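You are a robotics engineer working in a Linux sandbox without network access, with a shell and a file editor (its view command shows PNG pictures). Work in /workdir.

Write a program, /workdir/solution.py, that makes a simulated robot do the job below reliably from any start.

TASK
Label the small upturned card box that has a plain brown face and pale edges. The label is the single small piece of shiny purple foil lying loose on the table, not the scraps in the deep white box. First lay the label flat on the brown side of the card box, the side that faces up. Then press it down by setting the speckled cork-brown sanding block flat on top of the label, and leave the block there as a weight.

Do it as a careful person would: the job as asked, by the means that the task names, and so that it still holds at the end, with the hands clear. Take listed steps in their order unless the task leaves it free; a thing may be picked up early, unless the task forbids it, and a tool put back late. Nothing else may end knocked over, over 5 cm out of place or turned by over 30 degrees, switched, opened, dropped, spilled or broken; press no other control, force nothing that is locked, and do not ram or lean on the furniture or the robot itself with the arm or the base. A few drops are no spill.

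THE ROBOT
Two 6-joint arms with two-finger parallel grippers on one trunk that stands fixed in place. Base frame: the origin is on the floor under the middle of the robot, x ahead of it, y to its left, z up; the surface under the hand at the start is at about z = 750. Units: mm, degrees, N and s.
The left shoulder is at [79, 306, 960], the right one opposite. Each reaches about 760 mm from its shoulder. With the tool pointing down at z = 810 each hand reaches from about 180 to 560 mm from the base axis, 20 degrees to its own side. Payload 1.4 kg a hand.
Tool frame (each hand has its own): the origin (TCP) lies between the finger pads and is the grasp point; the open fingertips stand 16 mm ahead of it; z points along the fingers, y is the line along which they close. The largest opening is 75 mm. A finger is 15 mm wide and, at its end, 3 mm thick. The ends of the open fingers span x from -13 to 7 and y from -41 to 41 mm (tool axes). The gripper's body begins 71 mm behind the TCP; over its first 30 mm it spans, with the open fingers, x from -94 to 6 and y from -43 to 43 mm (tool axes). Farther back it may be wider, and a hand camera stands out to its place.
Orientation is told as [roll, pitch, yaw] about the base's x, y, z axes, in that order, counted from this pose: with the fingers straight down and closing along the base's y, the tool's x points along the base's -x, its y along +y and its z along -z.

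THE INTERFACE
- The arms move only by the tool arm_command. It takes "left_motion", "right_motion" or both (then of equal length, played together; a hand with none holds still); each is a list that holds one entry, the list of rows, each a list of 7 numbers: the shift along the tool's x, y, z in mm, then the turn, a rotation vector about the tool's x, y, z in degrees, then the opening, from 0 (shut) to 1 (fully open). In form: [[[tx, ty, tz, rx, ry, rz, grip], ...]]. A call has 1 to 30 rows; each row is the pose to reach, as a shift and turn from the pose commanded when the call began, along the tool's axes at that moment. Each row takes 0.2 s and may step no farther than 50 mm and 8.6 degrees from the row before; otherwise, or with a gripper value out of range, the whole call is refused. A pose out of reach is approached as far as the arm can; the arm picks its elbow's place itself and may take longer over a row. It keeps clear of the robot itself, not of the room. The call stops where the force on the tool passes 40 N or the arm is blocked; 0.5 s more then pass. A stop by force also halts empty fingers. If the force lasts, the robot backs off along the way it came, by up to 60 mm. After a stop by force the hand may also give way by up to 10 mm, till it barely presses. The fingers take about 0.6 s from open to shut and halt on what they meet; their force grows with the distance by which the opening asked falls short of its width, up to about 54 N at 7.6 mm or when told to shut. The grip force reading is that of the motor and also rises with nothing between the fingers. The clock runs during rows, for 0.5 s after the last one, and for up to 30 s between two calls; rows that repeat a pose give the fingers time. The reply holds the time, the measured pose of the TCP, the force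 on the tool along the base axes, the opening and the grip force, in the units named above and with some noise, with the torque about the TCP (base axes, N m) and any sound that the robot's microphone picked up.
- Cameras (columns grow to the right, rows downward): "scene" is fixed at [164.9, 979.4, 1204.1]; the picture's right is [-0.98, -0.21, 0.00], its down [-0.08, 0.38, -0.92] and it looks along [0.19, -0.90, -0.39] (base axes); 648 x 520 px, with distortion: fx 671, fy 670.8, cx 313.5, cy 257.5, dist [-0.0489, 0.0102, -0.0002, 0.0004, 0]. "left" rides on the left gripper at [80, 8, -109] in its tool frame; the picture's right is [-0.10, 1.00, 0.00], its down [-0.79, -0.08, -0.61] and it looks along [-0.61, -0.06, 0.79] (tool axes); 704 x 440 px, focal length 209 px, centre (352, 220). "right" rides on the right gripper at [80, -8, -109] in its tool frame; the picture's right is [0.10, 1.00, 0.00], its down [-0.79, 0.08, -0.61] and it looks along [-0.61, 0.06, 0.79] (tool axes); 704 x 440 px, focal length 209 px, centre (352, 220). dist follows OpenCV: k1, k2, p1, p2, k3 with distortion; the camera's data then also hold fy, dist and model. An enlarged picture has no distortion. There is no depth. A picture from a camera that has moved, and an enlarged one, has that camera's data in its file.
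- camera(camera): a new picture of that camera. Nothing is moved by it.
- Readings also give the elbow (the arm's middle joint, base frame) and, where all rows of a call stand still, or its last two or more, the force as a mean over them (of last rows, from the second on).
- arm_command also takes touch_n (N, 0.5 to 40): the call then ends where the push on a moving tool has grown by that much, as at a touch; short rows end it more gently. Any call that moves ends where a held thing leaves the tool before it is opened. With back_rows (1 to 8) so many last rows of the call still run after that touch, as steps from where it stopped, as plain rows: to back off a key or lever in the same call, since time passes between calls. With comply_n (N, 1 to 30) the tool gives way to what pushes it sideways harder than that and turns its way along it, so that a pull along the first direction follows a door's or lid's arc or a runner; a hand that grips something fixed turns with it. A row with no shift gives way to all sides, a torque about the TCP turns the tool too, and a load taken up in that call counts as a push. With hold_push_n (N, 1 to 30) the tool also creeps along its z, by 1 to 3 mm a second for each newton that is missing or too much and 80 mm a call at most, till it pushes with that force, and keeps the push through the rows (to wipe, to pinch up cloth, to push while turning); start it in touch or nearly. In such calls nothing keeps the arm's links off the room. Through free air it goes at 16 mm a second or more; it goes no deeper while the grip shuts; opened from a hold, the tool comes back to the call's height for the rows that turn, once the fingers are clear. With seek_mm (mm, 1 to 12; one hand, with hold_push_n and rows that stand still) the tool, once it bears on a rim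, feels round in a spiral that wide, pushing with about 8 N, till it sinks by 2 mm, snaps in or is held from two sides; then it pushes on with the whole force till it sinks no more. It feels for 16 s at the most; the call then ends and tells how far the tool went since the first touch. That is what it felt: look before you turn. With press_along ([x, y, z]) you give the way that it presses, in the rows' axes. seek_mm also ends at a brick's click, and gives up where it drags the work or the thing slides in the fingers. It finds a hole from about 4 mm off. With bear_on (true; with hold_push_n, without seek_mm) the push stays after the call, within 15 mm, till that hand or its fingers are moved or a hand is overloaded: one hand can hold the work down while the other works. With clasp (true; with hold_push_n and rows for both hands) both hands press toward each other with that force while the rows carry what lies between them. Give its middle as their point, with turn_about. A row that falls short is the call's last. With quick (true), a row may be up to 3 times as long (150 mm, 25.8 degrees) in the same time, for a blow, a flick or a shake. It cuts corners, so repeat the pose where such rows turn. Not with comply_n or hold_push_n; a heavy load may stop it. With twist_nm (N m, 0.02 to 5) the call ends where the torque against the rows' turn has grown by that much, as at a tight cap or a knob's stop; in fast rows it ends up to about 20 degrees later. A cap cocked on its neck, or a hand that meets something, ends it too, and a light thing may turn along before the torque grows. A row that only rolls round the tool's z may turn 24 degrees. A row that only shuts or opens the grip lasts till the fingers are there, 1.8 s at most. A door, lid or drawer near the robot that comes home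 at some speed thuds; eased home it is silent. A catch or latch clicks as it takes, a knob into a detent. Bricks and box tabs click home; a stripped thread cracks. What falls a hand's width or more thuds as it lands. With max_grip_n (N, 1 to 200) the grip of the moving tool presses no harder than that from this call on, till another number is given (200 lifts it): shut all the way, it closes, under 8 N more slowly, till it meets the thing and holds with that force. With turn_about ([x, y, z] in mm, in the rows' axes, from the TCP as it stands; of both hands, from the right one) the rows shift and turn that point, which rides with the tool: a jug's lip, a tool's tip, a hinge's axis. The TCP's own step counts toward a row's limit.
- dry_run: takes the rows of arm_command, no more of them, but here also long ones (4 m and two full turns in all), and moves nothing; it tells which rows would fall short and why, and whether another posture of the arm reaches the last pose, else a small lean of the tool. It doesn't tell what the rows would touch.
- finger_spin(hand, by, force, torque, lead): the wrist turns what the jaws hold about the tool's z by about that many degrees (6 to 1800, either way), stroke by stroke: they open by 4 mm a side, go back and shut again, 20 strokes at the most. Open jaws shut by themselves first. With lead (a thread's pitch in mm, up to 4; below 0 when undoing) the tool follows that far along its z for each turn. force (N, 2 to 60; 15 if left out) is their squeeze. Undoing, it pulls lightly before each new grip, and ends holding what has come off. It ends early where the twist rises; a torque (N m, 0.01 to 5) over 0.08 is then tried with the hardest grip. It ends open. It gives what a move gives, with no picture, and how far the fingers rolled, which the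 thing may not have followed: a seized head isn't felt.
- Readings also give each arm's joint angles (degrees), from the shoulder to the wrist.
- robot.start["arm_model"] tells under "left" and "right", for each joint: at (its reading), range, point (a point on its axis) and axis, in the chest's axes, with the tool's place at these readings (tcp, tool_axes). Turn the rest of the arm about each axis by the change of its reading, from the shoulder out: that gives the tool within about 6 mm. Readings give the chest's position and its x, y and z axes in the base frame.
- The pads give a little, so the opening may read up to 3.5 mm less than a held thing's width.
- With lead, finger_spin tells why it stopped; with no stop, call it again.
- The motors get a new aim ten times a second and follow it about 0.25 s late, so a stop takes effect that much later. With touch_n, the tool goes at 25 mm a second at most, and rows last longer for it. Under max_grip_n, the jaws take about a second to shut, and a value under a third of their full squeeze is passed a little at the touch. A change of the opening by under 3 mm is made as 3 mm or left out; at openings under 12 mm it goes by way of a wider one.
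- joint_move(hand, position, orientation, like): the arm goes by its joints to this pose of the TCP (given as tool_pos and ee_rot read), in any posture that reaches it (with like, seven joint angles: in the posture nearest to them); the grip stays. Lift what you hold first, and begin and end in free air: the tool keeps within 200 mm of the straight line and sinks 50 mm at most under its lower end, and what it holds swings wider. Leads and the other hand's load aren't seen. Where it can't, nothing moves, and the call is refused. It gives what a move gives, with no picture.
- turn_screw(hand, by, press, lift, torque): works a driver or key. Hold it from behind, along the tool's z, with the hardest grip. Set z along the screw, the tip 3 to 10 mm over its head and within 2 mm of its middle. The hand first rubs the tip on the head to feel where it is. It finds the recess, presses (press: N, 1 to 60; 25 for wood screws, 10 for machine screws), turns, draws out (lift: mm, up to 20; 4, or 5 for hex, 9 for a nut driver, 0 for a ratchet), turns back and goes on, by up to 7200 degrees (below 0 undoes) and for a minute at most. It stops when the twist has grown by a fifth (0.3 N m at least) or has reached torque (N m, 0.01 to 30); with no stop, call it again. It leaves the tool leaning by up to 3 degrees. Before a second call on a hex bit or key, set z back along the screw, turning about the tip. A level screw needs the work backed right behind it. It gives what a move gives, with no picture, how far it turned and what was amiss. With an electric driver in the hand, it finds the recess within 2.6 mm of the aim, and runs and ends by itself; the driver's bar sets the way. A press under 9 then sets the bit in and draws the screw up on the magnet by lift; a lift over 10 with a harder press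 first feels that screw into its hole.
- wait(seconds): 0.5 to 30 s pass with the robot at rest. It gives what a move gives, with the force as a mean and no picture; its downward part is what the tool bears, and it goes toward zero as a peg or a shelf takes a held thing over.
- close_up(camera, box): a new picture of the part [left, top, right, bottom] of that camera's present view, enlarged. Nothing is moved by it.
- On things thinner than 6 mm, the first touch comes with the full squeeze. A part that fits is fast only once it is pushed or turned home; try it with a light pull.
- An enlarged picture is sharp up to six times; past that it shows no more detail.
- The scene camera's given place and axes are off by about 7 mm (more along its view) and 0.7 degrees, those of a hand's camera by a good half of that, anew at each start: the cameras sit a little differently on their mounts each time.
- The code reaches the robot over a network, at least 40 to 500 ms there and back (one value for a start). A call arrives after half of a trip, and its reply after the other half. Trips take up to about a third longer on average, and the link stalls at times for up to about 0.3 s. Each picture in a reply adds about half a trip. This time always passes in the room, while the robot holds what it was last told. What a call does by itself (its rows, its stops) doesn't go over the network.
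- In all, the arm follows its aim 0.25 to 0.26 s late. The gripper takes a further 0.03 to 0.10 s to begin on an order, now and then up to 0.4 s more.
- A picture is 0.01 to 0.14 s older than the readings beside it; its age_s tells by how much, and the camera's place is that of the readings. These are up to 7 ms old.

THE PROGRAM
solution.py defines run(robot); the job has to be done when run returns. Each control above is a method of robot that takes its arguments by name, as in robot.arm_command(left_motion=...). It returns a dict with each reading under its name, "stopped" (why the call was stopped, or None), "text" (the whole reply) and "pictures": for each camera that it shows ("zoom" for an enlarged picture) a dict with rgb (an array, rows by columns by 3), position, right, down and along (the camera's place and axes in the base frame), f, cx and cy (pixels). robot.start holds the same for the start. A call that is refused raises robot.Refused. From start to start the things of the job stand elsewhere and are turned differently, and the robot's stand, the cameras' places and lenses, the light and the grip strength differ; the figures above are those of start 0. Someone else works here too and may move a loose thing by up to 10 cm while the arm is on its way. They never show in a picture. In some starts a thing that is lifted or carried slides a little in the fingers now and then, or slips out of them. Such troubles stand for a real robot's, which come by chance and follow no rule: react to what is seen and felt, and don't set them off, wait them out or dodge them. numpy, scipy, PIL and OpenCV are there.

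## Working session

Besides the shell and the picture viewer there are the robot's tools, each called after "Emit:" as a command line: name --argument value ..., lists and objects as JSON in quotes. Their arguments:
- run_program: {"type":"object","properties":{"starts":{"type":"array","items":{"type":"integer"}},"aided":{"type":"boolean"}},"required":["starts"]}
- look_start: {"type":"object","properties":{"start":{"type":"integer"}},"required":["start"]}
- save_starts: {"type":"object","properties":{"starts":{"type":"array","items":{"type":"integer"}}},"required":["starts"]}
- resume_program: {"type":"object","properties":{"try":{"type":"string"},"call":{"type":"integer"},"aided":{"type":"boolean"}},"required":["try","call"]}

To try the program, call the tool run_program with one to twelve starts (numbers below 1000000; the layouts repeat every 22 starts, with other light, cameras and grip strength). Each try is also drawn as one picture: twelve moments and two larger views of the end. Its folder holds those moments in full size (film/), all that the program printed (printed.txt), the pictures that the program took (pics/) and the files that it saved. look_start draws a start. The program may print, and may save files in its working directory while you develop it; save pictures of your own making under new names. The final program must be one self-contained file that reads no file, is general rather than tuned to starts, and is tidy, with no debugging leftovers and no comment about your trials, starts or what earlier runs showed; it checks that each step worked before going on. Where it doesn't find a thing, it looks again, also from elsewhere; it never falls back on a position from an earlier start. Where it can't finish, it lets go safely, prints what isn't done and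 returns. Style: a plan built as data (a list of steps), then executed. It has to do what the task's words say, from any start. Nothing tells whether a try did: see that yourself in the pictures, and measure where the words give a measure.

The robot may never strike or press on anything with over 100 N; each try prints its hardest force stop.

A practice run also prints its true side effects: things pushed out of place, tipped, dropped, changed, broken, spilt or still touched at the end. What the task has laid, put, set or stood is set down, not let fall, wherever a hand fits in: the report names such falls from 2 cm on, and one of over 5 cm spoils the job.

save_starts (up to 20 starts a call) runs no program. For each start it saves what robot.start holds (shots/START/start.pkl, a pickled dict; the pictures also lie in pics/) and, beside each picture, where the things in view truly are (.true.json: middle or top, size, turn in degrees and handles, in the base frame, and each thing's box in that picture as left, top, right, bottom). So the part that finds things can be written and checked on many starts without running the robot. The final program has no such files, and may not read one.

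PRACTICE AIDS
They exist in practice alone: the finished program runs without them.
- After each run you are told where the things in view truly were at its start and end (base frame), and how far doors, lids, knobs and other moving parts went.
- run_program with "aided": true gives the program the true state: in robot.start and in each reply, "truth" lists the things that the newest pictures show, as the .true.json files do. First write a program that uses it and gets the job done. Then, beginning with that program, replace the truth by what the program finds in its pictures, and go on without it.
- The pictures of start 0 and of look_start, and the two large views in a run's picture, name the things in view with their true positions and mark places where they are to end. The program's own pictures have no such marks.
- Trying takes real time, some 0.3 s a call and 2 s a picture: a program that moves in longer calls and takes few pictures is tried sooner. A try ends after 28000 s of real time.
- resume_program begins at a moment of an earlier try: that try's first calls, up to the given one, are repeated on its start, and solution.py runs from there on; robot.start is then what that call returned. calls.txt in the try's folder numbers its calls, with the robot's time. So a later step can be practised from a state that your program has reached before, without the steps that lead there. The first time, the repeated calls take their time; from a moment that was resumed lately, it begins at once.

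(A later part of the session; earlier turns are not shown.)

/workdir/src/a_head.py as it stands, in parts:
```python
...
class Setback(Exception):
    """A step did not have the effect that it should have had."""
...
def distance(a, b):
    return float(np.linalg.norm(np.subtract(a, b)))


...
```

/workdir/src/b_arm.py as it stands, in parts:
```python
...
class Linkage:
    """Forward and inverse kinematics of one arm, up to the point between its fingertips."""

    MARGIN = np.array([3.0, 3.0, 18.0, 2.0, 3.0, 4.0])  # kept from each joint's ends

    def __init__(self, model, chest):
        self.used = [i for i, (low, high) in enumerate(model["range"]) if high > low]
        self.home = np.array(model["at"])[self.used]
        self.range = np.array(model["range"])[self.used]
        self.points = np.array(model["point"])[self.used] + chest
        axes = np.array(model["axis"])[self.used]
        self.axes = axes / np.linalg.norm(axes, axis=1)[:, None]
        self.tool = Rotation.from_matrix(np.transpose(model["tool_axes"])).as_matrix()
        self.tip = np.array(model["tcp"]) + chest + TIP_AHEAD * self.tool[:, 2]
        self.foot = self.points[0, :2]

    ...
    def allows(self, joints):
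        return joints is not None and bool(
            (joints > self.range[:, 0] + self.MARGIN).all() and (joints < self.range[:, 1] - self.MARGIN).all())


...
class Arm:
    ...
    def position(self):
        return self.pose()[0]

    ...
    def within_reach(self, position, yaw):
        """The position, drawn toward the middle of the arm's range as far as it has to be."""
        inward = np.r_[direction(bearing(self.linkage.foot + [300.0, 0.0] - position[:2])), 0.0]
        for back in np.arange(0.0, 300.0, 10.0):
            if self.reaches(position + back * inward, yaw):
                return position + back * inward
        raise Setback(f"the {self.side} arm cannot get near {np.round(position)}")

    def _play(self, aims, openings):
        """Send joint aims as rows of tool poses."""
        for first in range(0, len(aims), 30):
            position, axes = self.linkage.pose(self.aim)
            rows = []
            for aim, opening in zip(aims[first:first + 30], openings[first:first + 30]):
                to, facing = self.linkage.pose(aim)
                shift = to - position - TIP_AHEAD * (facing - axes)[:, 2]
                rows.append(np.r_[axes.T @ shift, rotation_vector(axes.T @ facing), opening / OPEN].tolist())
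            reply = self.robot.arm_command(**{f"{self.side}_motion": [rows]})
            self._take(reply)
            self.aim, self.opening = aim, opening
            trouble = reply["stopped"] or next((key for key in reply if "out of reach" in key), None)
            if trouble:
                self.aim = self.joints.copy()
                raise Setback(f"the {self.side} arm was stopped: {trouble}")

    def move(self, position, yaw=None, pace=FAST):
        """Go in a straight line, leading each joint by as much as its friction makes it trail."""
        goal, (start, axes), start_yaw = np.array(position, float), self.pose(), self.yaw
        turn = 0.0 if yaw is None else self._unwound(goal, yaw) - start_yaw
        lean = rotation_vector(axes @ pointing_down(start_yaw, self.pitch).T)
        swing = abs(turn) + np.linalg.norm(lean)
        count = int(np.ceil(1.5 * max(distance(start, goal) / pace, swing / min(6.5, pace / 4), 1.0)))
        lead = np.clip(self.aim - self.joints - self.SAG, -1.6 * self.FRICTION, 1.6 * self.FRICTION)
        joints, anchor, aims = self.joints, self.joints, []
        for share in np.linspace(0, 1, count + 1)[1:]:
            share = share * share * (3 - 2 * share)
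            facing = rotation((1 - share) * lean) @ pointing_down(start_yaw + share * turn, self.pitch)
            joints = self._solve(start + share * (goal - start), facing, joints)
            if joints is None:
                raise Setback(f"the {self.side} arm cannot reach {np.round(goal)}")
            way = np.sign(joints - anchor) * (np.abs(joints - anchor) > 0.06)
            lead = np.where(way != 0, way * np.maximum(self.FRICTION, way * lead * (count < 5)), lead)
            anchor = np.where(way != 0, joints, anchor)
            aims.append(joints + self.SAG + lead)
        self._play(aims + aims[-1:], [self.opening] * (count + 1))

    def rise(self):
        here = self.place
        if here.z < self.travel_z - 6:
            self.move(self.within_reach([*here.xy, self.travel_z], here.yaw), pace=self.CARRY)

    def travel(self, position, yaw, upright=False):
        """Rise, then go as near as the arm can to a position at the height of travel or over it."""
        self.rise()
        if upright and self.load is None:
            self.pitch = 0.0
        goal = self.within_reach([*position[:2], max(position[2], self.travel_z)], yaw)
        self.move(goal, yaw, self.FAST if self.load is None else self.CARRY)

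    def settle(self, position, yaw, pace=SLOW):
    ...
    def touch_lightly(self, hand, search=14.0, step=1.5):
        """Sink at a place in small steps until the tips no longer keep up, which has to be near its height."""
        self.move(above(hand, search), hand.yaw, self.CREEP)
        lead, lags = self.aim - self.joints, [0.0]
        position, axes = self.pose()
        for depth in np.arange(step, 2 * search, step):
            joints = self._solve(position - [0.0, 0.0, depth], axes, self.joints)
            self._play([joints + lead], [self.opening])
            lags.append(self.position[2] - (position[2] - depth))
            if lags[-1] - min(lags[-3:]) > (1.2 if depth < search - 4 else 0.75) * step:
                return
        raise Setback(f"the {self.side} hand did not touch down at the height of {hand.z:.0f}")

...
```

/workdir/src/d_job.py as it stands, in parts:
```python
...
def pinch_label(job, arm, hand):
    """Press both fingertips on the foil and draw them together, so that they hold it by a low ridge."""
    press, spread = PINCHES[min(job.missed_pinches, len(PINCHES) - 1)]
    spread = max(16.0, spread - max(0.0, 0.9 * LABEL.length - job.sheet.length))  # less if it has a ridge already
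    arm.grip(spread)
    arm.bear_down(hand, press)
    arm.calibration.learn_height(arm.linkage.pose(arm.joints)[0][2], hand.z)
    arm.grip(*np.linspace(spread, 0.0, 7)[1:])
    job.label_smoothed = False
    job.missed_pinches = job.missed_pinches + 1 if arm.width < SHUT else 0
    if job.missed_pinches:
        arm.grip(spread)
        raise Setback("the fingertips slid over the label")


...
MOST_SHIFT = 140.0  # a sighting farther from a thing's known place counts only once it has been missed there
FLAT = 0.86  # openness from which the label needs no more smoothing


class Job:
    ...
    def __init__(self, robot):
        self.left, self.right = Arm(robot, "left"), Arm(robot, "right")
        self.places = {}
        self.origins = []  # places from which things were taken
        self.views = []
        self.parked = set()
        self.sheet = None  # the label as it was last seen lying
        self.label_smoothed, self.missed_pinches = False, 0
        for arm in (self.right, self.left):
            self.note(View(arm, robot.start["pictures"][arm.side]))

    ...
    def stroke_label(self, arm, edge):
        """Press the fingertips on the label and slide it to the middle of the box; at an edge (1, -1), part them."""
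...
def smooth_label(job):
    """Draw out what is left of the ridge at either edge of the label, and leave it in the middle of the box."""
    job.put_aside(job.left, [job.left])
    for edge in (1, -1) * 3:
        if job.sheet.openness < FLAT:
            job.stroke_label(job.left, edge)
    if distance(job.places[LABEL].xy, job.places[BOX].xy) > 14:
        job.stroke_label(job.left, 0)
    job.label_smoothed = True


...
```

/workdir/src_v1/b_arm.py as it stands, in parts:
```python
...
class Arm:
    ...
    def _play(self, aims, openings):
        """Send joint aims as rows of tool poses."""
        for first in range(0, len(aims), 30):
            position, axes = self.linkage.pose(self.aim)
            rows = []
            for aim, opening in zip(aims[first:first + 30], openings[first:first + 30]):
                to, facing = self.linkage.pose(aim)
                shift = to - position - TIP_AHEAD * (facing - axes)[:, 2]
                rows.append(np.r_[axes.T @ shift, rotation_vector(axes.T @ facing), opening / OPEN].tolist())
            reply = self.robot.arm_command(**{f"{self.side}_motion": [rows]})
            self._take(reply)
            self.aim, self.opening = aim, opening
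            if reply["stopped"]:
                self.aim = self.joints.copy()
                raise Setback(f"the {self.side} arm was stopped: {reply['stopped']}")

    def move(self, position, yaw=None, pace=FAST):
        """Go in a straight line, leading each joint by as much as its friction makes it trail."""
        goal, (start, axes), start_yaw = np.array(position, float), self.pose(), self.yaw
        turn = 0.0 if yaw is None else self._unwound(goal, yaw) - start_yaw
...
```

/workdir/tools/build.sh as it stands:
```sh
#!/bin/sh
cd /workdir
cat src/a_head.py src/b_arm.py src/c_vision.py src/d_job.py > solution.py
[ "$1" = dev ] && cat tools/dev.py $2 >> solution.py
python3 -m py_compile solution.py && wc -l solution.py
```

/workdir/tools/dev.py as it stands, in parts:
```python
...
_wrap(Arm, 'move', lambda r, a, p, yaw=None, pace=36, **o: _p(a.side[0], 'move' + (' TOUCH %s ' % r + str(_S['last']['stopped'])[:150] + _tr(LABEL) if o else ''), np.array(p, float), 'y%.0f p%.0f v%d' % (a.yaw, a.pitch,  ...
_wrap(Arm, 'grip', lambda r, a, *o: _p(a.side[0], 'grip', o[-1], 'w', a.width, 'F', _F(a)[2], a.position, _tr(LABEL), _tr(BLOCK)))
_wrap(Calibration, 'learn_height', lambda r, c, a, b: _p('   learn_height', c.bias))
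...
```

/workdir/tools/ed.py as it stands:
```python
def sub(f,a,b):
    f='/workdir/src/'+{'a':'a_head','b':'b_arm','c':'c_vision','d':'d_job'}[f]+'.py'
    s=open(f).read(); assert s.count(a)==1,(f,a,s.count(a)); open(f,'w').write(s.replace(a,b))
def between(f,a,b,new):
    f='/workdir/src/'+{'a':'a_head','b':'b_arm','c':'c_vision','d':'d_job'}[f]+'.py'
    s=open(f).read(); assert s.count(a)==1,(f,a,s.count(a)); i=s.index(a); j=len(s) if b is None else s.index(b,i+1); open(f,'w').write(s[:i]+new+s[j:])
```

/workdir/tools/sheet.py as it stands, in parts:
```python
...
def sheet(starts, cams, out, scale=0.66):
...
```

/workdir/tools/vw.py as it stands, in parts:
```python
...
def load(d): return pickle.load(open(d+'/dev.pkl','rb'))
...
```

```bash
cd /workdir; cat > tools/errs.py <<'E'
import pickle,glob,re,sys,numpy as np
np.set_printoptions(precision=1,suppress=True,linewidth=200)
rows=[]
for d in sorted(glob.glob('runs/0[2-9]*_start*')):
    try: L=pickle.load(open(d+'/dev.pkl','rb'))['log']; T=open(d+'/dev.txt').read().split('\n')
    except Exception: continue
    for l in T:
        m=re.match(r' *(\d+) +[\d.]+ ([lr]) move \[([^\]]*)\] y(-?\d+) p(\d+) v(\d+) err \[([^\]]*)\]',l)
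        if not m: continue
        n=int(m[1]); s={'l':'left','r':'right'}[m[2]]; p=np.array(m[3].split(),float); e=np.array(m[7].split(),float)
        if int(m[6])==5 or n>=len(L) or s+'_joint angles' not in L[n]: continue
        if '037_start45' in d and n>116: continue
        rows.append((d,n,s,p,e,np.array(L[n][s+'_joint angles']),np.array(L[n][s+'_ft_force']),int(m[5])))
print(len(rows))
el=np.array([r[5][3] for r in rows]); er=np.array([np.linalg.norm(r[4]) for r in rows])
for a,b in [(0,25),(25,30),(30,35),(35,40),(40,45),(45,50),(50,60),(60,80),(80,180)]:
    k=(el>=a)&(el<b)
    if k.any(): print(a,b,k.sum(),'med %.1f p90 %.1f max %.1f'%(np.median(er[k]),np.percentile(er[k],90),er[k].max()))
for r in rows:
    if np.linalg.norm(r[4])>8 or r[5][3]<36: print(r[0][5:],r[1],r[2][0],r[3],r[4],r[5],r[6],'p',r[7])
E
python3 tools/errs.py | cut -c1-200 | head -90
```

```text
2248
0 25 3 med 1.3 p90 5.0 max 6.0
25 30 8 med 2.5 p90 28.2 max 35.8
30 35 24 med 1.9 p90 5.1 max 7.4
35 40 40 med 1.8 p90 3.7 max 10.3
40 45 19 med 1.8 p90 4.4 max 4.8
45 50 16 med 1.9 p90 3.0 max 3.1
50 60 67 med 1.6 p90 3.1 max 4.7
60 80 452 med 1.6 p90 2.7 max 5.2
80 180 1619 med 1.5 p90 2.7 max 12.1
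021_start26 30 l [ 279.5 -106.   864. ] [-0.8  0.3 -0.6] [60.3 61.7  0.  34.8 83.1 87.6  4.1] [-2.7  6.4 -1.1] p 0
022_start26 80 l [ 284.8 -106.3  864. ] [ 0.6 -1.7 -1. ] [59.9 62.9  0.  32.5 83.4 88.   4.2] [-5.6 11.  -3.1] p 0
022_start34 76 l [397.7   3.1 864. ] [ 0.5 -0.   0.2] [41.3 61.8  0.  34.4 85.8 88.4 -6.5] [-3.6  4.8 -0.2] p 0
022_start34 78 l [393.8 -66.3 864. ] [ 1.  -1.5 -3.3] [ 48.3  65.9   0.   26.   83.1  82.4 -41.8] [ 1.  -0.2  0.4] p 9
022_start34 79 l [395.6 -86.2 794. ] [ 0.7 -2.1  0.1] [ 49.6  71.9   0.   29.2  73.5  82.5 -40.7] [ 4.1 -4.5  0.8] p 9
022_start34 84 l [397.2 -63.  864. ] [-0.7  0.2  1.2] [ 47.7  63.6   0.   29.6  81.9  82.1 -43.2] [-2.9  1.2 -2. ] p 9
023_start26 57 l [ 279.2 -106.8  864. ] [ 0.6 -0.8  1.5] [60.9 61.4  0.  35.  82.5 89.1  4.2] [-5.3 10.2 -2.2] p 0
024_start23 5 l [339.4 -64.3 864. ] [0.9 1.  0.9] [53.2 60.7  0.  35.7 83.1 91.9 -0.2] [-4.2  5.3 -1.8] p 0
024_start23 15 l [335.5 -66.9 864. ] [ 0.8 -0.   1.2] [53.8 61.8  0.  32.7 85.1 92.   0.6] [-6.3  8.4 -2.2] p 0
024_start23 146 l [347.3 -63.1 864. ] [ 0.1 -0.   1.3] [52.2 62.3  0.  32.8 84.  91.8  1.6] [-2.9  4.2 -0.8] p 0
024_start24 42 r [441.  -55.4 864. ] [-1.4 -0.3 -2. ] [ 33.4  62.    0.   35.3  84.8  88.4 -12.7] [ 0.   0.5 -2.1] p 0
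024_start24 45 r [368.2  44.2 864. ] [3.7 2.8 9.2] [44.3 60.5  0.  35.3 83.9 88.5 35.9] [-5.6 -5.7 -1.4] p 0
024_start24 46 r [368.9  74.2 779.8] [ 0.2  0.1 -0.5] [46.7 72.1  0.  34.2 74.7 88.5 38.3] [-5.  -5.4 -0.3] p 0
024_start27 35 l [359.4 -74.5 794. ] [-0.6  0.   2.7] [46.4 72.8  0.  28.7 82.8 87.4 49.9] [-2.9  5.4 -0.1] p 0
024_start28 62 l [ 351.7 -137.5  794. ] [-0.2 -0.9  2. ] [56.4 70.9  0.  30.2 70.7 99.5 43.5] [-3.   7.3 -0.1] p 12
024_start28 67 l [ 353.5 -115.2  864. ] [-0.1 -0.5  0.6] [54.9 64.7  0.  27.1 80.4 99.6 42.9] [ 1.2 -3.1 -0.9] p 12
025_start31 47 l [464.3  85.3 864. ] [-2.1 -1.8  1.2] [28.8 61.7  0.  34.  84.6 90.8 -1.8] [-5.3  3.4  0.3] p 0
025_start33 86 r [371.5  33.5 864. ] [-0.2  0.2  0. ] [46.9 62.8  0.  33.5 84.7 89.5 -0.9] [-3.1 -4.4 -0.9] p 0
026_start23 5 l [339.6 -63.8 864. ] [1.2 1.  0.9] [53.1 61.1  0.  35.  83.6 91.9 -0.1] [-4.3  5.4 -1.8] p 0
027_start25 102 r [ 474.7 -115.8  864. ] [-2.3 -0.  -1.6] [23.8 62.6  0.  34.5 85.  88.7 -2.8] [-7.1 -2.7 -1.1] p 0
027_start25 104 r [ 474.4 -116.4  864. ] [ 1.3 -0.8 -5.4] [23.5 63.1  0.  34.3 84.4 88.8 -3.2] [-11.1  -4.2  -2. ] p 0
027_start25 115 r [422.   -9.6 864. ] [-0.  -1.7 -0.8] [35.  62.8  0.  33.9 84.8 88.7 33.9] [ 0.4 -0.4  0. ] p 0
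027_start25 123 r [423.5 -16.9 864. ] [ 0.2 -0.2 -1.7] [34.3 62.4  0.  35.  84.4 88.6 33.1] [5.  4.1 0.4] p 0
027_start25 137 l [424.7   3.2 864. ] [ 1.4 -0.4 -0.2] [37.3 61.8  0.  34.2 82.5 92.6 30.8] [-1.2  1.9 -0.3] p 0
027_start37 94 l [441.9  31.4 864. ] [-1.5  0.8 -1.5] [35.4 62.8  0.  32.3 83.7 90.1 -2.7] [-8.6  6.8 -1.9] p 0
027_start37 97 l [445.2 -39.8 794. ] [ 0.6 -1.1  0.2] [ 46.   75.1   0.   23.8  80.   90.2 -65.8] [-6.4  7.3 -0.1] p 0
027_start37 102 l [439.4 -18.6 864. ] [ 5.  -4.1  3.1] [ 44.8  63.2   0.   30.3  83.9  90.2 -69. ] [-1.1  0.9 -1.6] p 0
027_start38 73 r [ 479.4 -138.3  864. ] [0.7 0.2 0.7] [20.  62.3  0.  34.8 85.1 87.1 -1.1] [5.5 0.3 2.1] p 0
027_start38 94 r [397.    7.2 864. ] [-0.9  0.9 -0.6] [41.5 61.9  0.  35.1 83.8 87.2 -1.5] [1.1 0.1 0.7] p 0
027_start39 104 l [321.2 -95.6 864. ] [-1.2  2.3 -6.9] [57.6 63.2  0.  32.4 82.2 91.2 -6.4] [ 2.1 -4.3  1.3] p 0
027_start39 107 l [ 270.3 -143.3  864. ] [1.1 1.7 0.4] [ 67.   61.8   0.   33.1  79.7  89.6 -32.5] [-1.6  6.1 -0.6] p 3
027_start39 116 l [403.3 228.  895. ] [-6.5  6.  -2.5] [ 8.  19.4  0.  97.3 58.5 93.4 42.9] [-4.6 -0.2 -0.4] p 3
027_start39 118 l [321.6 302.8 864. ] [-8.3  2.1  0.3] [ -4.2   3.1   0.  124.1  47.1  92.5  29.4] [ 2.3 -0.4 -0.7] p 3
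027_start39 119 l [321.6 302.8 847.8] [-11.1   0.7  -4.8] [ -4.    5.7   0.  126.7  42.9  92.2  29.1] [2.5 1.  0.8] p 3
027_start39 120 l [321.6 302.8 847.8] [-9.3  0.6 -3.3] [ -4.    5.8   0.  126.1  43.3  92.2  28.9] [-3.3  0.8 -1.3] p 3
027_start39 121 l [321.6 302.8 847.8] [-9.5  0.9 -3.2] [ -4.1   5.9   0.  126.1  43.4  92.2  29.3] [-3.3  0.6 -0.4] p 3
027_start39 135 l [347.2 319.6 919. ] [-8.3  2.5 -3.2] [ -7.9   8.7   0.  105.9  62.9  91.2  26.7] [-4.2 -1.6 -1.6] p 0
027_start39 137 l [339.7 322.4 975. ] [-8.2  3.   2.7] [-8.8  5.4  0.  95.5 75.8 91.  26.4] [ 1.   0.1 -1.3] p 0
027_start39 138 l [260. 340. 975.] [-9.4 -1.   1. ] [ -9.  -10.4   0.  111.   76.4  90.7  -8.3] [ 3.3 -0.2  1.6] p 0
031_start23 5 l [339.4 -64.3 864. ] [0.9 0.6 0.3] [53.2 61.2  0.  34.9 83.6 91.9 -0.3] [-4.9  6.2 -1.9] p 0
032_start48 90 l [ 286.  -100.5  864. ] [-2.1  0.3 -0.5] [59.7 61.2  0.  35.8 82.9 88.1  3.5] [-3.8  8.5 -1.5] p 0
032_start56 96 l [391.9  -6.1 864. ] [0.8 0.5 0.7] [42.4 61.3  0.  35.1 85.  88.  -6.1] [-5.5  5.2 -1.5] p 0
032_start56 98 l [394.7 -66.4 864. ] [ 1.4 -1.1 -0.2] [ 48.1  64.2   0.   28.5  81.7  82.2 -42.4] [-3.9  4.2 -0.6] p 9
032_start56 99 l [396.6 -86.3 794. ] [ 0.9 -1.2 -0.4] [ 49.3  71.2   0.   30.7  72.6  81.9 -41.3] [-2.5  4.6  0.7] p 9
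032_start56 101 l [397.2 -68.7 864. ] [-0.5  0.9 -5.9] [ 48.   67.8   0.   23.   84.7  82.  -42.8] [ 3.3 -5.6 -0.3] p 9
032_start56 102 l [360.9 -38.  864. ] [-0.6 -1.4 -2.7] [48.2 61.7  0.  35.4 84.2 88.  -4.9] [ 2.3 -2.8 -0.1] p 0
032_start56 104 l [347.9 -73.9 864. ] [ 0.6  0.7 -1.7] [ 54.2  61.6   0.   34.6  83.   86.1 -39. ] [ 0.7 -0.8 -0.3] p 3
032_start56 105 l [ 347.  -103.9  794. ] [0.3 0.4 0.6] [ 56.3  75.9   0.   21.9  81.5  86.3 -36.8] [-2.   3.4  1.3] p 3
032_start56 110 l [346.9 -72.2 873.8] [ 0.7  0.2 -0.6] [ 54.2  60.9   0.   33.5  84.7  86.2 -39.4] [-0.6  1.  -1.6] p 3
034_start23 5 l [339.5 -64.2 864. ] [0.7 0.5 0.1] [53.2 61.2  0.  35.  83.5 91.9  0. ] [-4.4  6.5 -1.1] p 0
035_start23 5 l [339.3 -64.3 864. ] [0.9 0.7 0.8] [53.2 61.   0.  35.1 83.4 92.  -0.3] [-4.2  5.4 -1.8] p 0
037_start43 131 l [448.6  38.3 864. ] [ 3.4 -1.9  0.6] [34.3 61.3  0.  33.9 81.4 90.  -3.5] [-12.    8.1  -1.6] p 0
037_start43 133 l [432.4   5.7 864. ] [ 19.9 -15.1  -0.7] [36.6 64.3  0.  28.4 79.6 90.5 21.3] [-8.3  7.6 -3.3] p 0
037_start43 143 l [434.7   8.5 870.1] [ 28.4 -21.8  -0.3] [36.2 64.6  0.  26.6 78.4 90.4 21.3] [-10.9   8.4  -4.7] p 0
037_start46 134 l [434.6  26.7 864. ] [-1.5 -2.  -1.6] [36.9 61.8  0.  34.  83.1 89.7 -5.9] [2.  0.1 0.1] p 0
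037_start46 136 l [446.1 -32.  864. ] [-1.6 -0.1 -3. ] [ 45.8  61.4   0.   35.3  82.3  90.  -89.1] [ 2.9 -2.  -0.4] p 0
```

```bash
cd /workdir; ls runs/037_start43 runs/037_start43/film; cat runs/037_start43/printed.txt | head -8; sed -n '/^10[3-9] /p;/^11[0-9] /p' runs/027_start39/dev.txt | cut -c1-200
```

```text
runs/037_start43:
calls.txt
dev.pkl
dev.txt
film
film.png
pics
printed.txt
solution.py

runs/037_start43/film:
00_0s.png
01_19s.png
02_45s.png
03_61s.png
04_81s.png
05_102s.png
06_114s.png
07_139s.png
08_180s.png
09_215s.png
10_261s.png
11_291s.png
set the block on the label: row 1 steps farther than a row can; nothing moved
set the block on the label: row 1 steps farther than a row can; nothing moved
set the block on the label: row 1 steps farther than a row can; nothing moved
set the block on the label: row 1 steps farther than a row can; nothing moved
set the block on the label: row 1 steps farther than a row can; nothing moved
set the block on the label: row 1 steps farther than a row can; nothing moved
set the block on the label: row 1 steps farther than a row can; nothing moved
set the block on the label: row 1 steps farther than a row can; nothing moved
103 190.9 l LOOK  card[-1.2 -4.9  2.4] labe[-2.5 -5.3  4.5]^ len65 o0.85 | b [-1.2  2.9 -0.4] sd [ 0.4  0.4  0.4] tw2.3 m [ 5.6  1.3 -1. ] 11 
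103 190.9 #### smoo foil[324, 311, 821] L48/63 W45/48 y29 z[1, 1, 2, 0] o0.93 
103 190.9 ===== pick up the block
104 196.4 l move [321.2 -95.6 864. ] y-62 p0 v36 err [-1.2  2.3 -6.9] dy0.4 F [ 2.1 -4.3  1.3] w74.7 
105 196.4 l LOOK  sand[ -8.4 -25.    0.5]  | b [-1.3  2.9 -0.2] sd [ 0.5  0.5  1.1] tw-0.1 m [ 5.6  1.3 -1. ] 12 
106 198.7 l move [318.8 -92.6 864. ] y-64 p3 v22 err [-0.3  0.5 -1.2] dy0.0 F [ 4.  -5.9  0.9] w74.7 
107 201.3 l move [ 270.3 -143.3  864. ] y-99 p3 v36 err [ 1.1  1.7  0.4] dy1.0 F [-1.6  6.1 -0.6] w74.7 
108 203.1 l move [ 268.4 -153.1  794. ] y-100 p3 v22 err [ 1.1  2.   0.3] dy0.8 F [ 1.3  1.   2. ] w74.7 
109 203.1 l LOOK  sand[-12.1 -22.5   0. ]  | b [-1.3  2.9 -0.6] sd [ 0.6  0.5  0.9] tw-0.3 m [ 5.6  1.3 -1. ] 13 
110 206.9 l move [ 264.6 -150.6  760. ] y-100 p3 v5 err [ 1.7  2.5 -3.1] dy0.7 F [ 0.1 -1.2  0.8] w74.7 
111 208.4 l grip 50.0 w 61.1 F -0.4 [ 266.1 -148.1  756.8] foil[324, 311, 821] L48/63 W45/48 y29 z[1, 1, 2, 0] o0.93 sand[275.0, -132.0, 765.0] y-101.0 ft[750.0, 780.0]
112 210.4 l move [ 266.1 -148.1  776.8] y-100 p3 v5 err [-0.   1.3 -4.3] dy0.0 F [ 0.6 -1.7 -1.5] w61.1 sand[275.0, -131.0, 780.0] y-101.0 ft[764.0, 795.0]
113 212.7 l move [ 268.1 -137.   864. ] y-99 p3 v22 err [ 2.3  0.6 -2.8] dy0.0 F [ 1.4 -4.2 -1.7] w61.1 sand[276.0, -123.0, 869.0] y-100.0 ft[854.0, 884.0]
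114 212.7 l LOOK   | b [-1.3  2.9 -0.6] sd [ 0.6  0.5  0.9] tw-0.3 m [ 5.6  1.3 -1. ] 13 hold [ 7.5  0. ] 6.8
114 212.7 #### pick foil[324, 311, 821] L48/63 W45/48 y29 z[1, 1, 2, 0] o0.93 
114 212.7 ===== set the block on the label
116 222.4 l move [ 403.3  228.   895. ] y35 p3 v22 err [-6.5  6.  -2.5] dy1.1 F [-4.6 -0.2 -0.4] w61.1 sand[398.0, 239.0, 901.0] y34.0 ft[884.0, 917.0]
117 222.4 l LOOK  card[ 2.7 -4.1  0.3] labe[ 2.3 -5.2  3.5]^ len63 o0.84 | b [-0.9  3.1  0.4] sd [ 0.4  0.3  0.9] tw-0.1 m [ 5.6  1.3 -1. ] 13 hold [ 5.6  0. ] 6.8
118 225.3 l move [ 321.6  302.8  864. ] y34 p3 v22 err [-8.3  2.1  0.3] dy1.0 F [ 2.3 -0.4 -0.7] w61.1 sand[316.0, 306.0, 871.0] y33.0 ft[855.0, 887.0]
119 226.7 l move [ 321.6  302.8  847.8] y33 p3 v10 err [-11.1   0.7  -4.8] dy0.5 F [ 2.5  1.   0.8] w61.1 sand[314.0, 306.0, 850.0] y33.0 ft[835.0, 866.0]
```

View /workdir/runs/037_start43/film/11_291s.png

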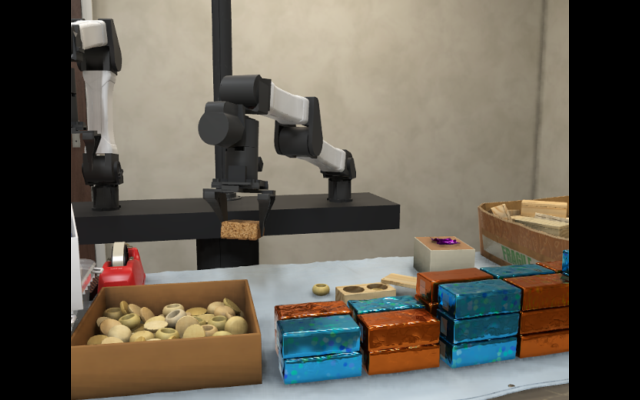

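```bash
cd /workdir; python3 - <<'E'
import pickle,numpy as np
np.set_printoptions(precision=1,suppress=True,linewidth=200)
d=pickle.load(open('runs/027_start39/dev.pkl','rb'))
L=d['log']
for i in (115,116):
    o=L[i]; print(i,o['call'][0],len(o['call'][1]['left_motion'][0])); print(o['text'])
E
```

```text
115 arm_command 30
t: 220.3
left_tool_pos: [379.8, 199.0, 905.9]
left_ee_rot: [-0.3, -5.6, 22.5]
left_ft_force: [-0.7, -1.3, -1.5]
left_moment: [-0.02, -0.02, 0.0]
left_grip_width: 61.1
left_grasp_force: 59.4
left_joint angles: [14.6, 18.9, 0.0, 98.7, 57.8, 93.2, 36.9]
left_elbow: [162.1, 273.2, 1210.0]
right_tool_pos: [255.7, -331.9, 985.6]
right_ee_rot: [0.5, -0.8, 0.0]
right_ft_force: [-0.2, -0.8, 0.3]
right_moment: [0.0, -0.06, -0.02]
right_grip_width: 75.0
right_grasp_force: 0.0
right_joint angles: [-8.0, -7.3, 0.0, 110.0, 76.6, 89.4, -8.0]
right_elbow: [46.9, -298.0, 1222.1]
left joints allow a turn about the tool's z of: [160.0, -80.0]
chest position: [0.0, -0.0, 960.1]
chest axes: [[1.0, 0.0, 0.0], [0.0, 1.0, 0.0], [0.0, 0.0, 1.0]]
116 arm_command 8
t: 222.4
left_tool_pos: [395.3, 233.2, 909.0]
left_ee_rot: [-0.7, -5.8, 35.1]
left_ft_force: [-4.6, -0.2, -0.4]
left_moment: [-0.01, -0.06, -0.02]
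left_grip_width: 61.1
left_grasp_force: 59.0
left_joint angles: [8.0, 19.4, 0.0, 97.3, 58.5, 93.4, 42.9]
left_elbow: [167.0, 285.0, 1209.0]
right_tool_pos: [255.7, -332.0, 985.6]
right_ee_rot: [0.5, -0.8, 0.0]
right_ft_force: [0.8, -0.3, 0.4]
right_moment: [0.0, 0.0, -0.02]
right_grip_width: 75.0
right_grasp_force: 0.0
right_joint angles: [-8.0, -7.3, 0.0, 110.0, 76.6, 89.4, -8.0]
right_elbow: [46.9, -298.0, 1222.1]
left joints allow a turn about the tool's z of: [170.0, -70.0]
chest position: [0.0, -0.0, 960.1]
chest axes: [[1.0, 0.0, 0.0], [0.0, 1.0, 0.0], [0.0, 0.0, 1.0]]
```

```bash
cd /workdir; cat tools/lags.py; python3 tools/lags.py runs/03[2-7]_start* 2>&1 | cut -c1-220 | head -60
```

```text
import re,sys,glob,numpy as np
np.set_printoptions(precision=1,suppress=True,linewidth=220)
for d in sys.argv[1:]:
    L=open(d+'/dev.txt').read().split('\n'); i=0
    while i<len(L):
        if 'step z' in L[i]:
            m=re.search(r'move \[(.*?)\].*err \[(.*?)\]',L[i-1])
            z0=float(m[1].split()[2])+float(m[2].split()[2]); zs=[];ft=[];foil=[]
            while 'step z' in L[i]:
                zs.append(float(re.search(r'step z([\d.]+)',L[i])[1])); ft.append(re.search(r'ft\[([\d.]+), ([\d.]+)',L[i]).groups())
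                foil.append([float(q) for q in re.search(r'foil\[(\d+), (\d+)',L[i]).groups()]); i+=1
            lag=np.array(zs)-(z0-1.5*np.arange(1,len(zs)+1))
            low=np.array([float(f[0]) for f in ft]); base=819 if low[-1]>800 else 750
            print(d[5:],base,' '.join('%.1f%s'%(l,'*' if b<=base else '') for l,b in zip(lag,low)),'creep %.0f'%np.linalg.norm(np.subtract(foil[-1],foil[0])), 'tilt',float(ft[0][1])-float(ft[0][0])-30)
        i+=1
032_start30 819 -0.1 -0.4 0.4 0.1 -0.1 0.2 0.4 0.9 -0.5* 0.5* 1.8* creep 0 tilt 2.0
032_start44 819 1.1 0.8 1.0 1.1 0.4 0.2 -0.3 0.7 1.4* 2.5* creep 1 tilt 2.0
032_start48 819 0.3 -0.0 0.5 0.6 1.2 0.6 0.6 0.8 0.7* 2.0* 3.3* creep 0 tilt 3.0
032_start56 819 0.3 0.3 0.6 0.2 0.5 0.3 0.8 0.5* 1.7* 2.3* 3.4* 4.4* creep 20 tilt 4.0
032_start58 819 0.9 1.2 1.6 1.5 0.8 1.3 1.0 1.5 2.1 2.4* 3.4* 4.8* creep 3 tilt 4.0
032_start62 819 -0.3 -0.4 -0.4 -0.2 -0.6 0.6 -0.3 0.3 0.4* 1.8* 3.0* creep 1 tilt 3.0
037_start40 819 0.6 0.9 0.9 1.2 0.9* 1.9* 3.2* creep 0 tilt 7.0
037_start41 819 0.8 1.8 creep 0 tilt 2.0
037_start42 819 0.2 0.4 0.2 0.3 0.2 0.4 0.5 0.8* 2.0* creep 0 tilt 3.0
037_start46 819 -0.4 -0.3 -1.2 -1.3 -1.0 -0.5* 0.9* creep 0 tilt 23.0
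037_start52 819 0.4 0.2 0.4 0.4 0.5 0.3 0.6 0.3* 1.5* creep 0 tilt 6.0
037_start57 819 0.4 0.5 0.2 0.6 0.2 0.4 0.5 0.8* 1.9* creep 0 tilt 4.0
```

```bash
cd /workdir; PYTHONPATH=tools python3 - <<'E'
from ed import *
sub('b','''    MARGIN = np.array([3.0, 3.0, 18.0, 2.0, 3.0, 4.0])  # kept from each joint's ends
''','''    # kept from each joint's ends; an arm whose elbow is almost straight follows its rows badly
    MARGINS = np.array([[3.0, -3.0], [3.0, -3.0], [39.0, -18.0], [2.0, -2.0], [3.0, -3.0], [4.0, -4.0]])
''')
sub('b','''self.range = np.array(model["range"])[self.used]
''','''self.range = np.array(model["range"])[self.used] + self.MARGINS
''')
sub('b','''        return joints is not None and bool(
            (joints > self.range[:, 0] + self.MARGIN).all() and (joints < self.range[:, 1] - self.MARGIN).all())
''','''        return joints is not None and bool(((joints > self.range[:, 0]) & (joints < self.range[:, 1])).all())
''')
sub('b','''            trouble = reply["stopped"] or next((key for key in reply if "out of reach" in key), None)
            if trouble:
                self.aim = self.joints.copy()
                raise Setback(f"the {self.side} arm was stopped: {trouble}")
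''','''            if reply["stopped"]:
                self.aim = self.joints.copy()
                raise Setback(f"the {self.side} arm was stopped: {reply['stopped']}")
            if "out of reach" in reply["text"]:
                self.aim = min(aims, key=lambda aim: distance(aim, self.joints))
                raise Setback(f"the {self.side} arm fell short of a pose")
''')
sub('b','''        """Go in a straight line, leading each joint by as much as its friction makes it trail."""
''','''        """Go in a straight line, leading each joint by as much as it trails; tell the joint angles of the goal."""
''')
sub('b','''        joints, anchor, aims = self.joints, self.joints, []
''','''        joints, anchor, slack = self.joints, self.joints, self.joints + self.SAG + lead
        aims = list(np.linspace(self.aim, slack, 1 + int(np.abs(slack - self.aim).max() / 2.5))[1:])
''')
sub('b','''        self._play(aims + aims[-1:], [self.opening] * (count + 1))

    def rise(self):
        here = self.place
        if here.z < self.travel_z - 6:
            self.move(self.within_reach([*here.xy, self.travel_z], here.yaw), pace=self.CARRY)
''','''        self._play(aims + aims[-1:], [self.opening] * (len(aims) + 1))
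        return joints

    def _fly(self, position, yaw, pace):
        """Move through free air, where a large error can only mean that the robot's aim is not the one kept here."""
        goal = self.within_reach(position, yaw)
        joints = self.move(goal, yaw, pace)
        if distance(self.position, goal) > 6:
            self.aim = self.aim + self.joints - joints

    def rise(self):
        here = self.place
        if here.z < self.travel_z - 6:
            self._fly([*here.xy, self.travel_z], here.yaw, self.CARRY)
''')
sub('b','''        goal = self.within_reach([*position[:2], max(position[2], self.travel_z)], yaw)
        self.move(goal, yaw, self.FAST if self.load is None else self.CARRY)
''','''        self._fly([*position[:2], max(position[2], self.travel_z)], yaw, self.CARRY if self.load else self.FAST)
''')
sub('b','''            if lags[-1] - min(lags[-3:]) > (1.2 if depth < search - 4 else 0.75) * step:
                return
''','''            steps, rise = (3, 2.0) if depth < search - 4 else (2, 0.75)  # high up it takes more to be sure
            if lags[-1] - min(lags[-1 - steps:]) > rise * step:
                return
''')
sub('d','''    job.label_smoothed = False
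    job.missed_pinches =''','''    job.label_smoothed, job.strokes = False, 0
    job.missed_pinches =''')
sub('d','''        self.label_smoothed, self.missed_pinches = False, 0
''','''        self.label_smoothed, self.strokes, self.missed_pinches = False, 0, 0
''')
sub('d','''    for edge in (1, -1) * 3:
        if job.sheet.openness < FLAT:
            job.stroke_label(job.left, edge)
''','''    while job.sheet.openness < FLAT and job.strokes < MOST_STROKES:
        job.strokes += 1
        job.stroke_label(job.left, 1 if job.strokes % 2 else -1)
''')
sub('d','''FLAT = 0.86  # openness from which the label needs no more smoothing
''','''FLAT = 0.86  # openness from which the label needs no more smoothing
MOST_STROKES = 6
''')
E
python3 - <<'E'
import pickle,glob
# does "out of reach" ever appear in the text of normal replies?
n=0
for d in glob.glob('/workdir/runs/03[2-7]_start*'):
    L=pickle.load(open(d+'/dev.pkl','rb'))['log']
    for i,o in enumerate(L):
        if 'out of reach' in (o.get('text') or ''): print(d,i)
        n+=1
print(n)
E
sed -i "s/_wrap(Arm, 'grip'/_wrap(Arm, '_fly', lambda r, a, p, y, v: distance(a.position, a.within_reach(p, y)) > 6 and _p('#### RESYNC', a.position, np.array(p)))\n_wrap(Arm, 'grip'/" tools/dev.py; sh tools/build.sh dev
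```

```text
/workdir/runs/037_start45 117
3425
1268 solution.py
```

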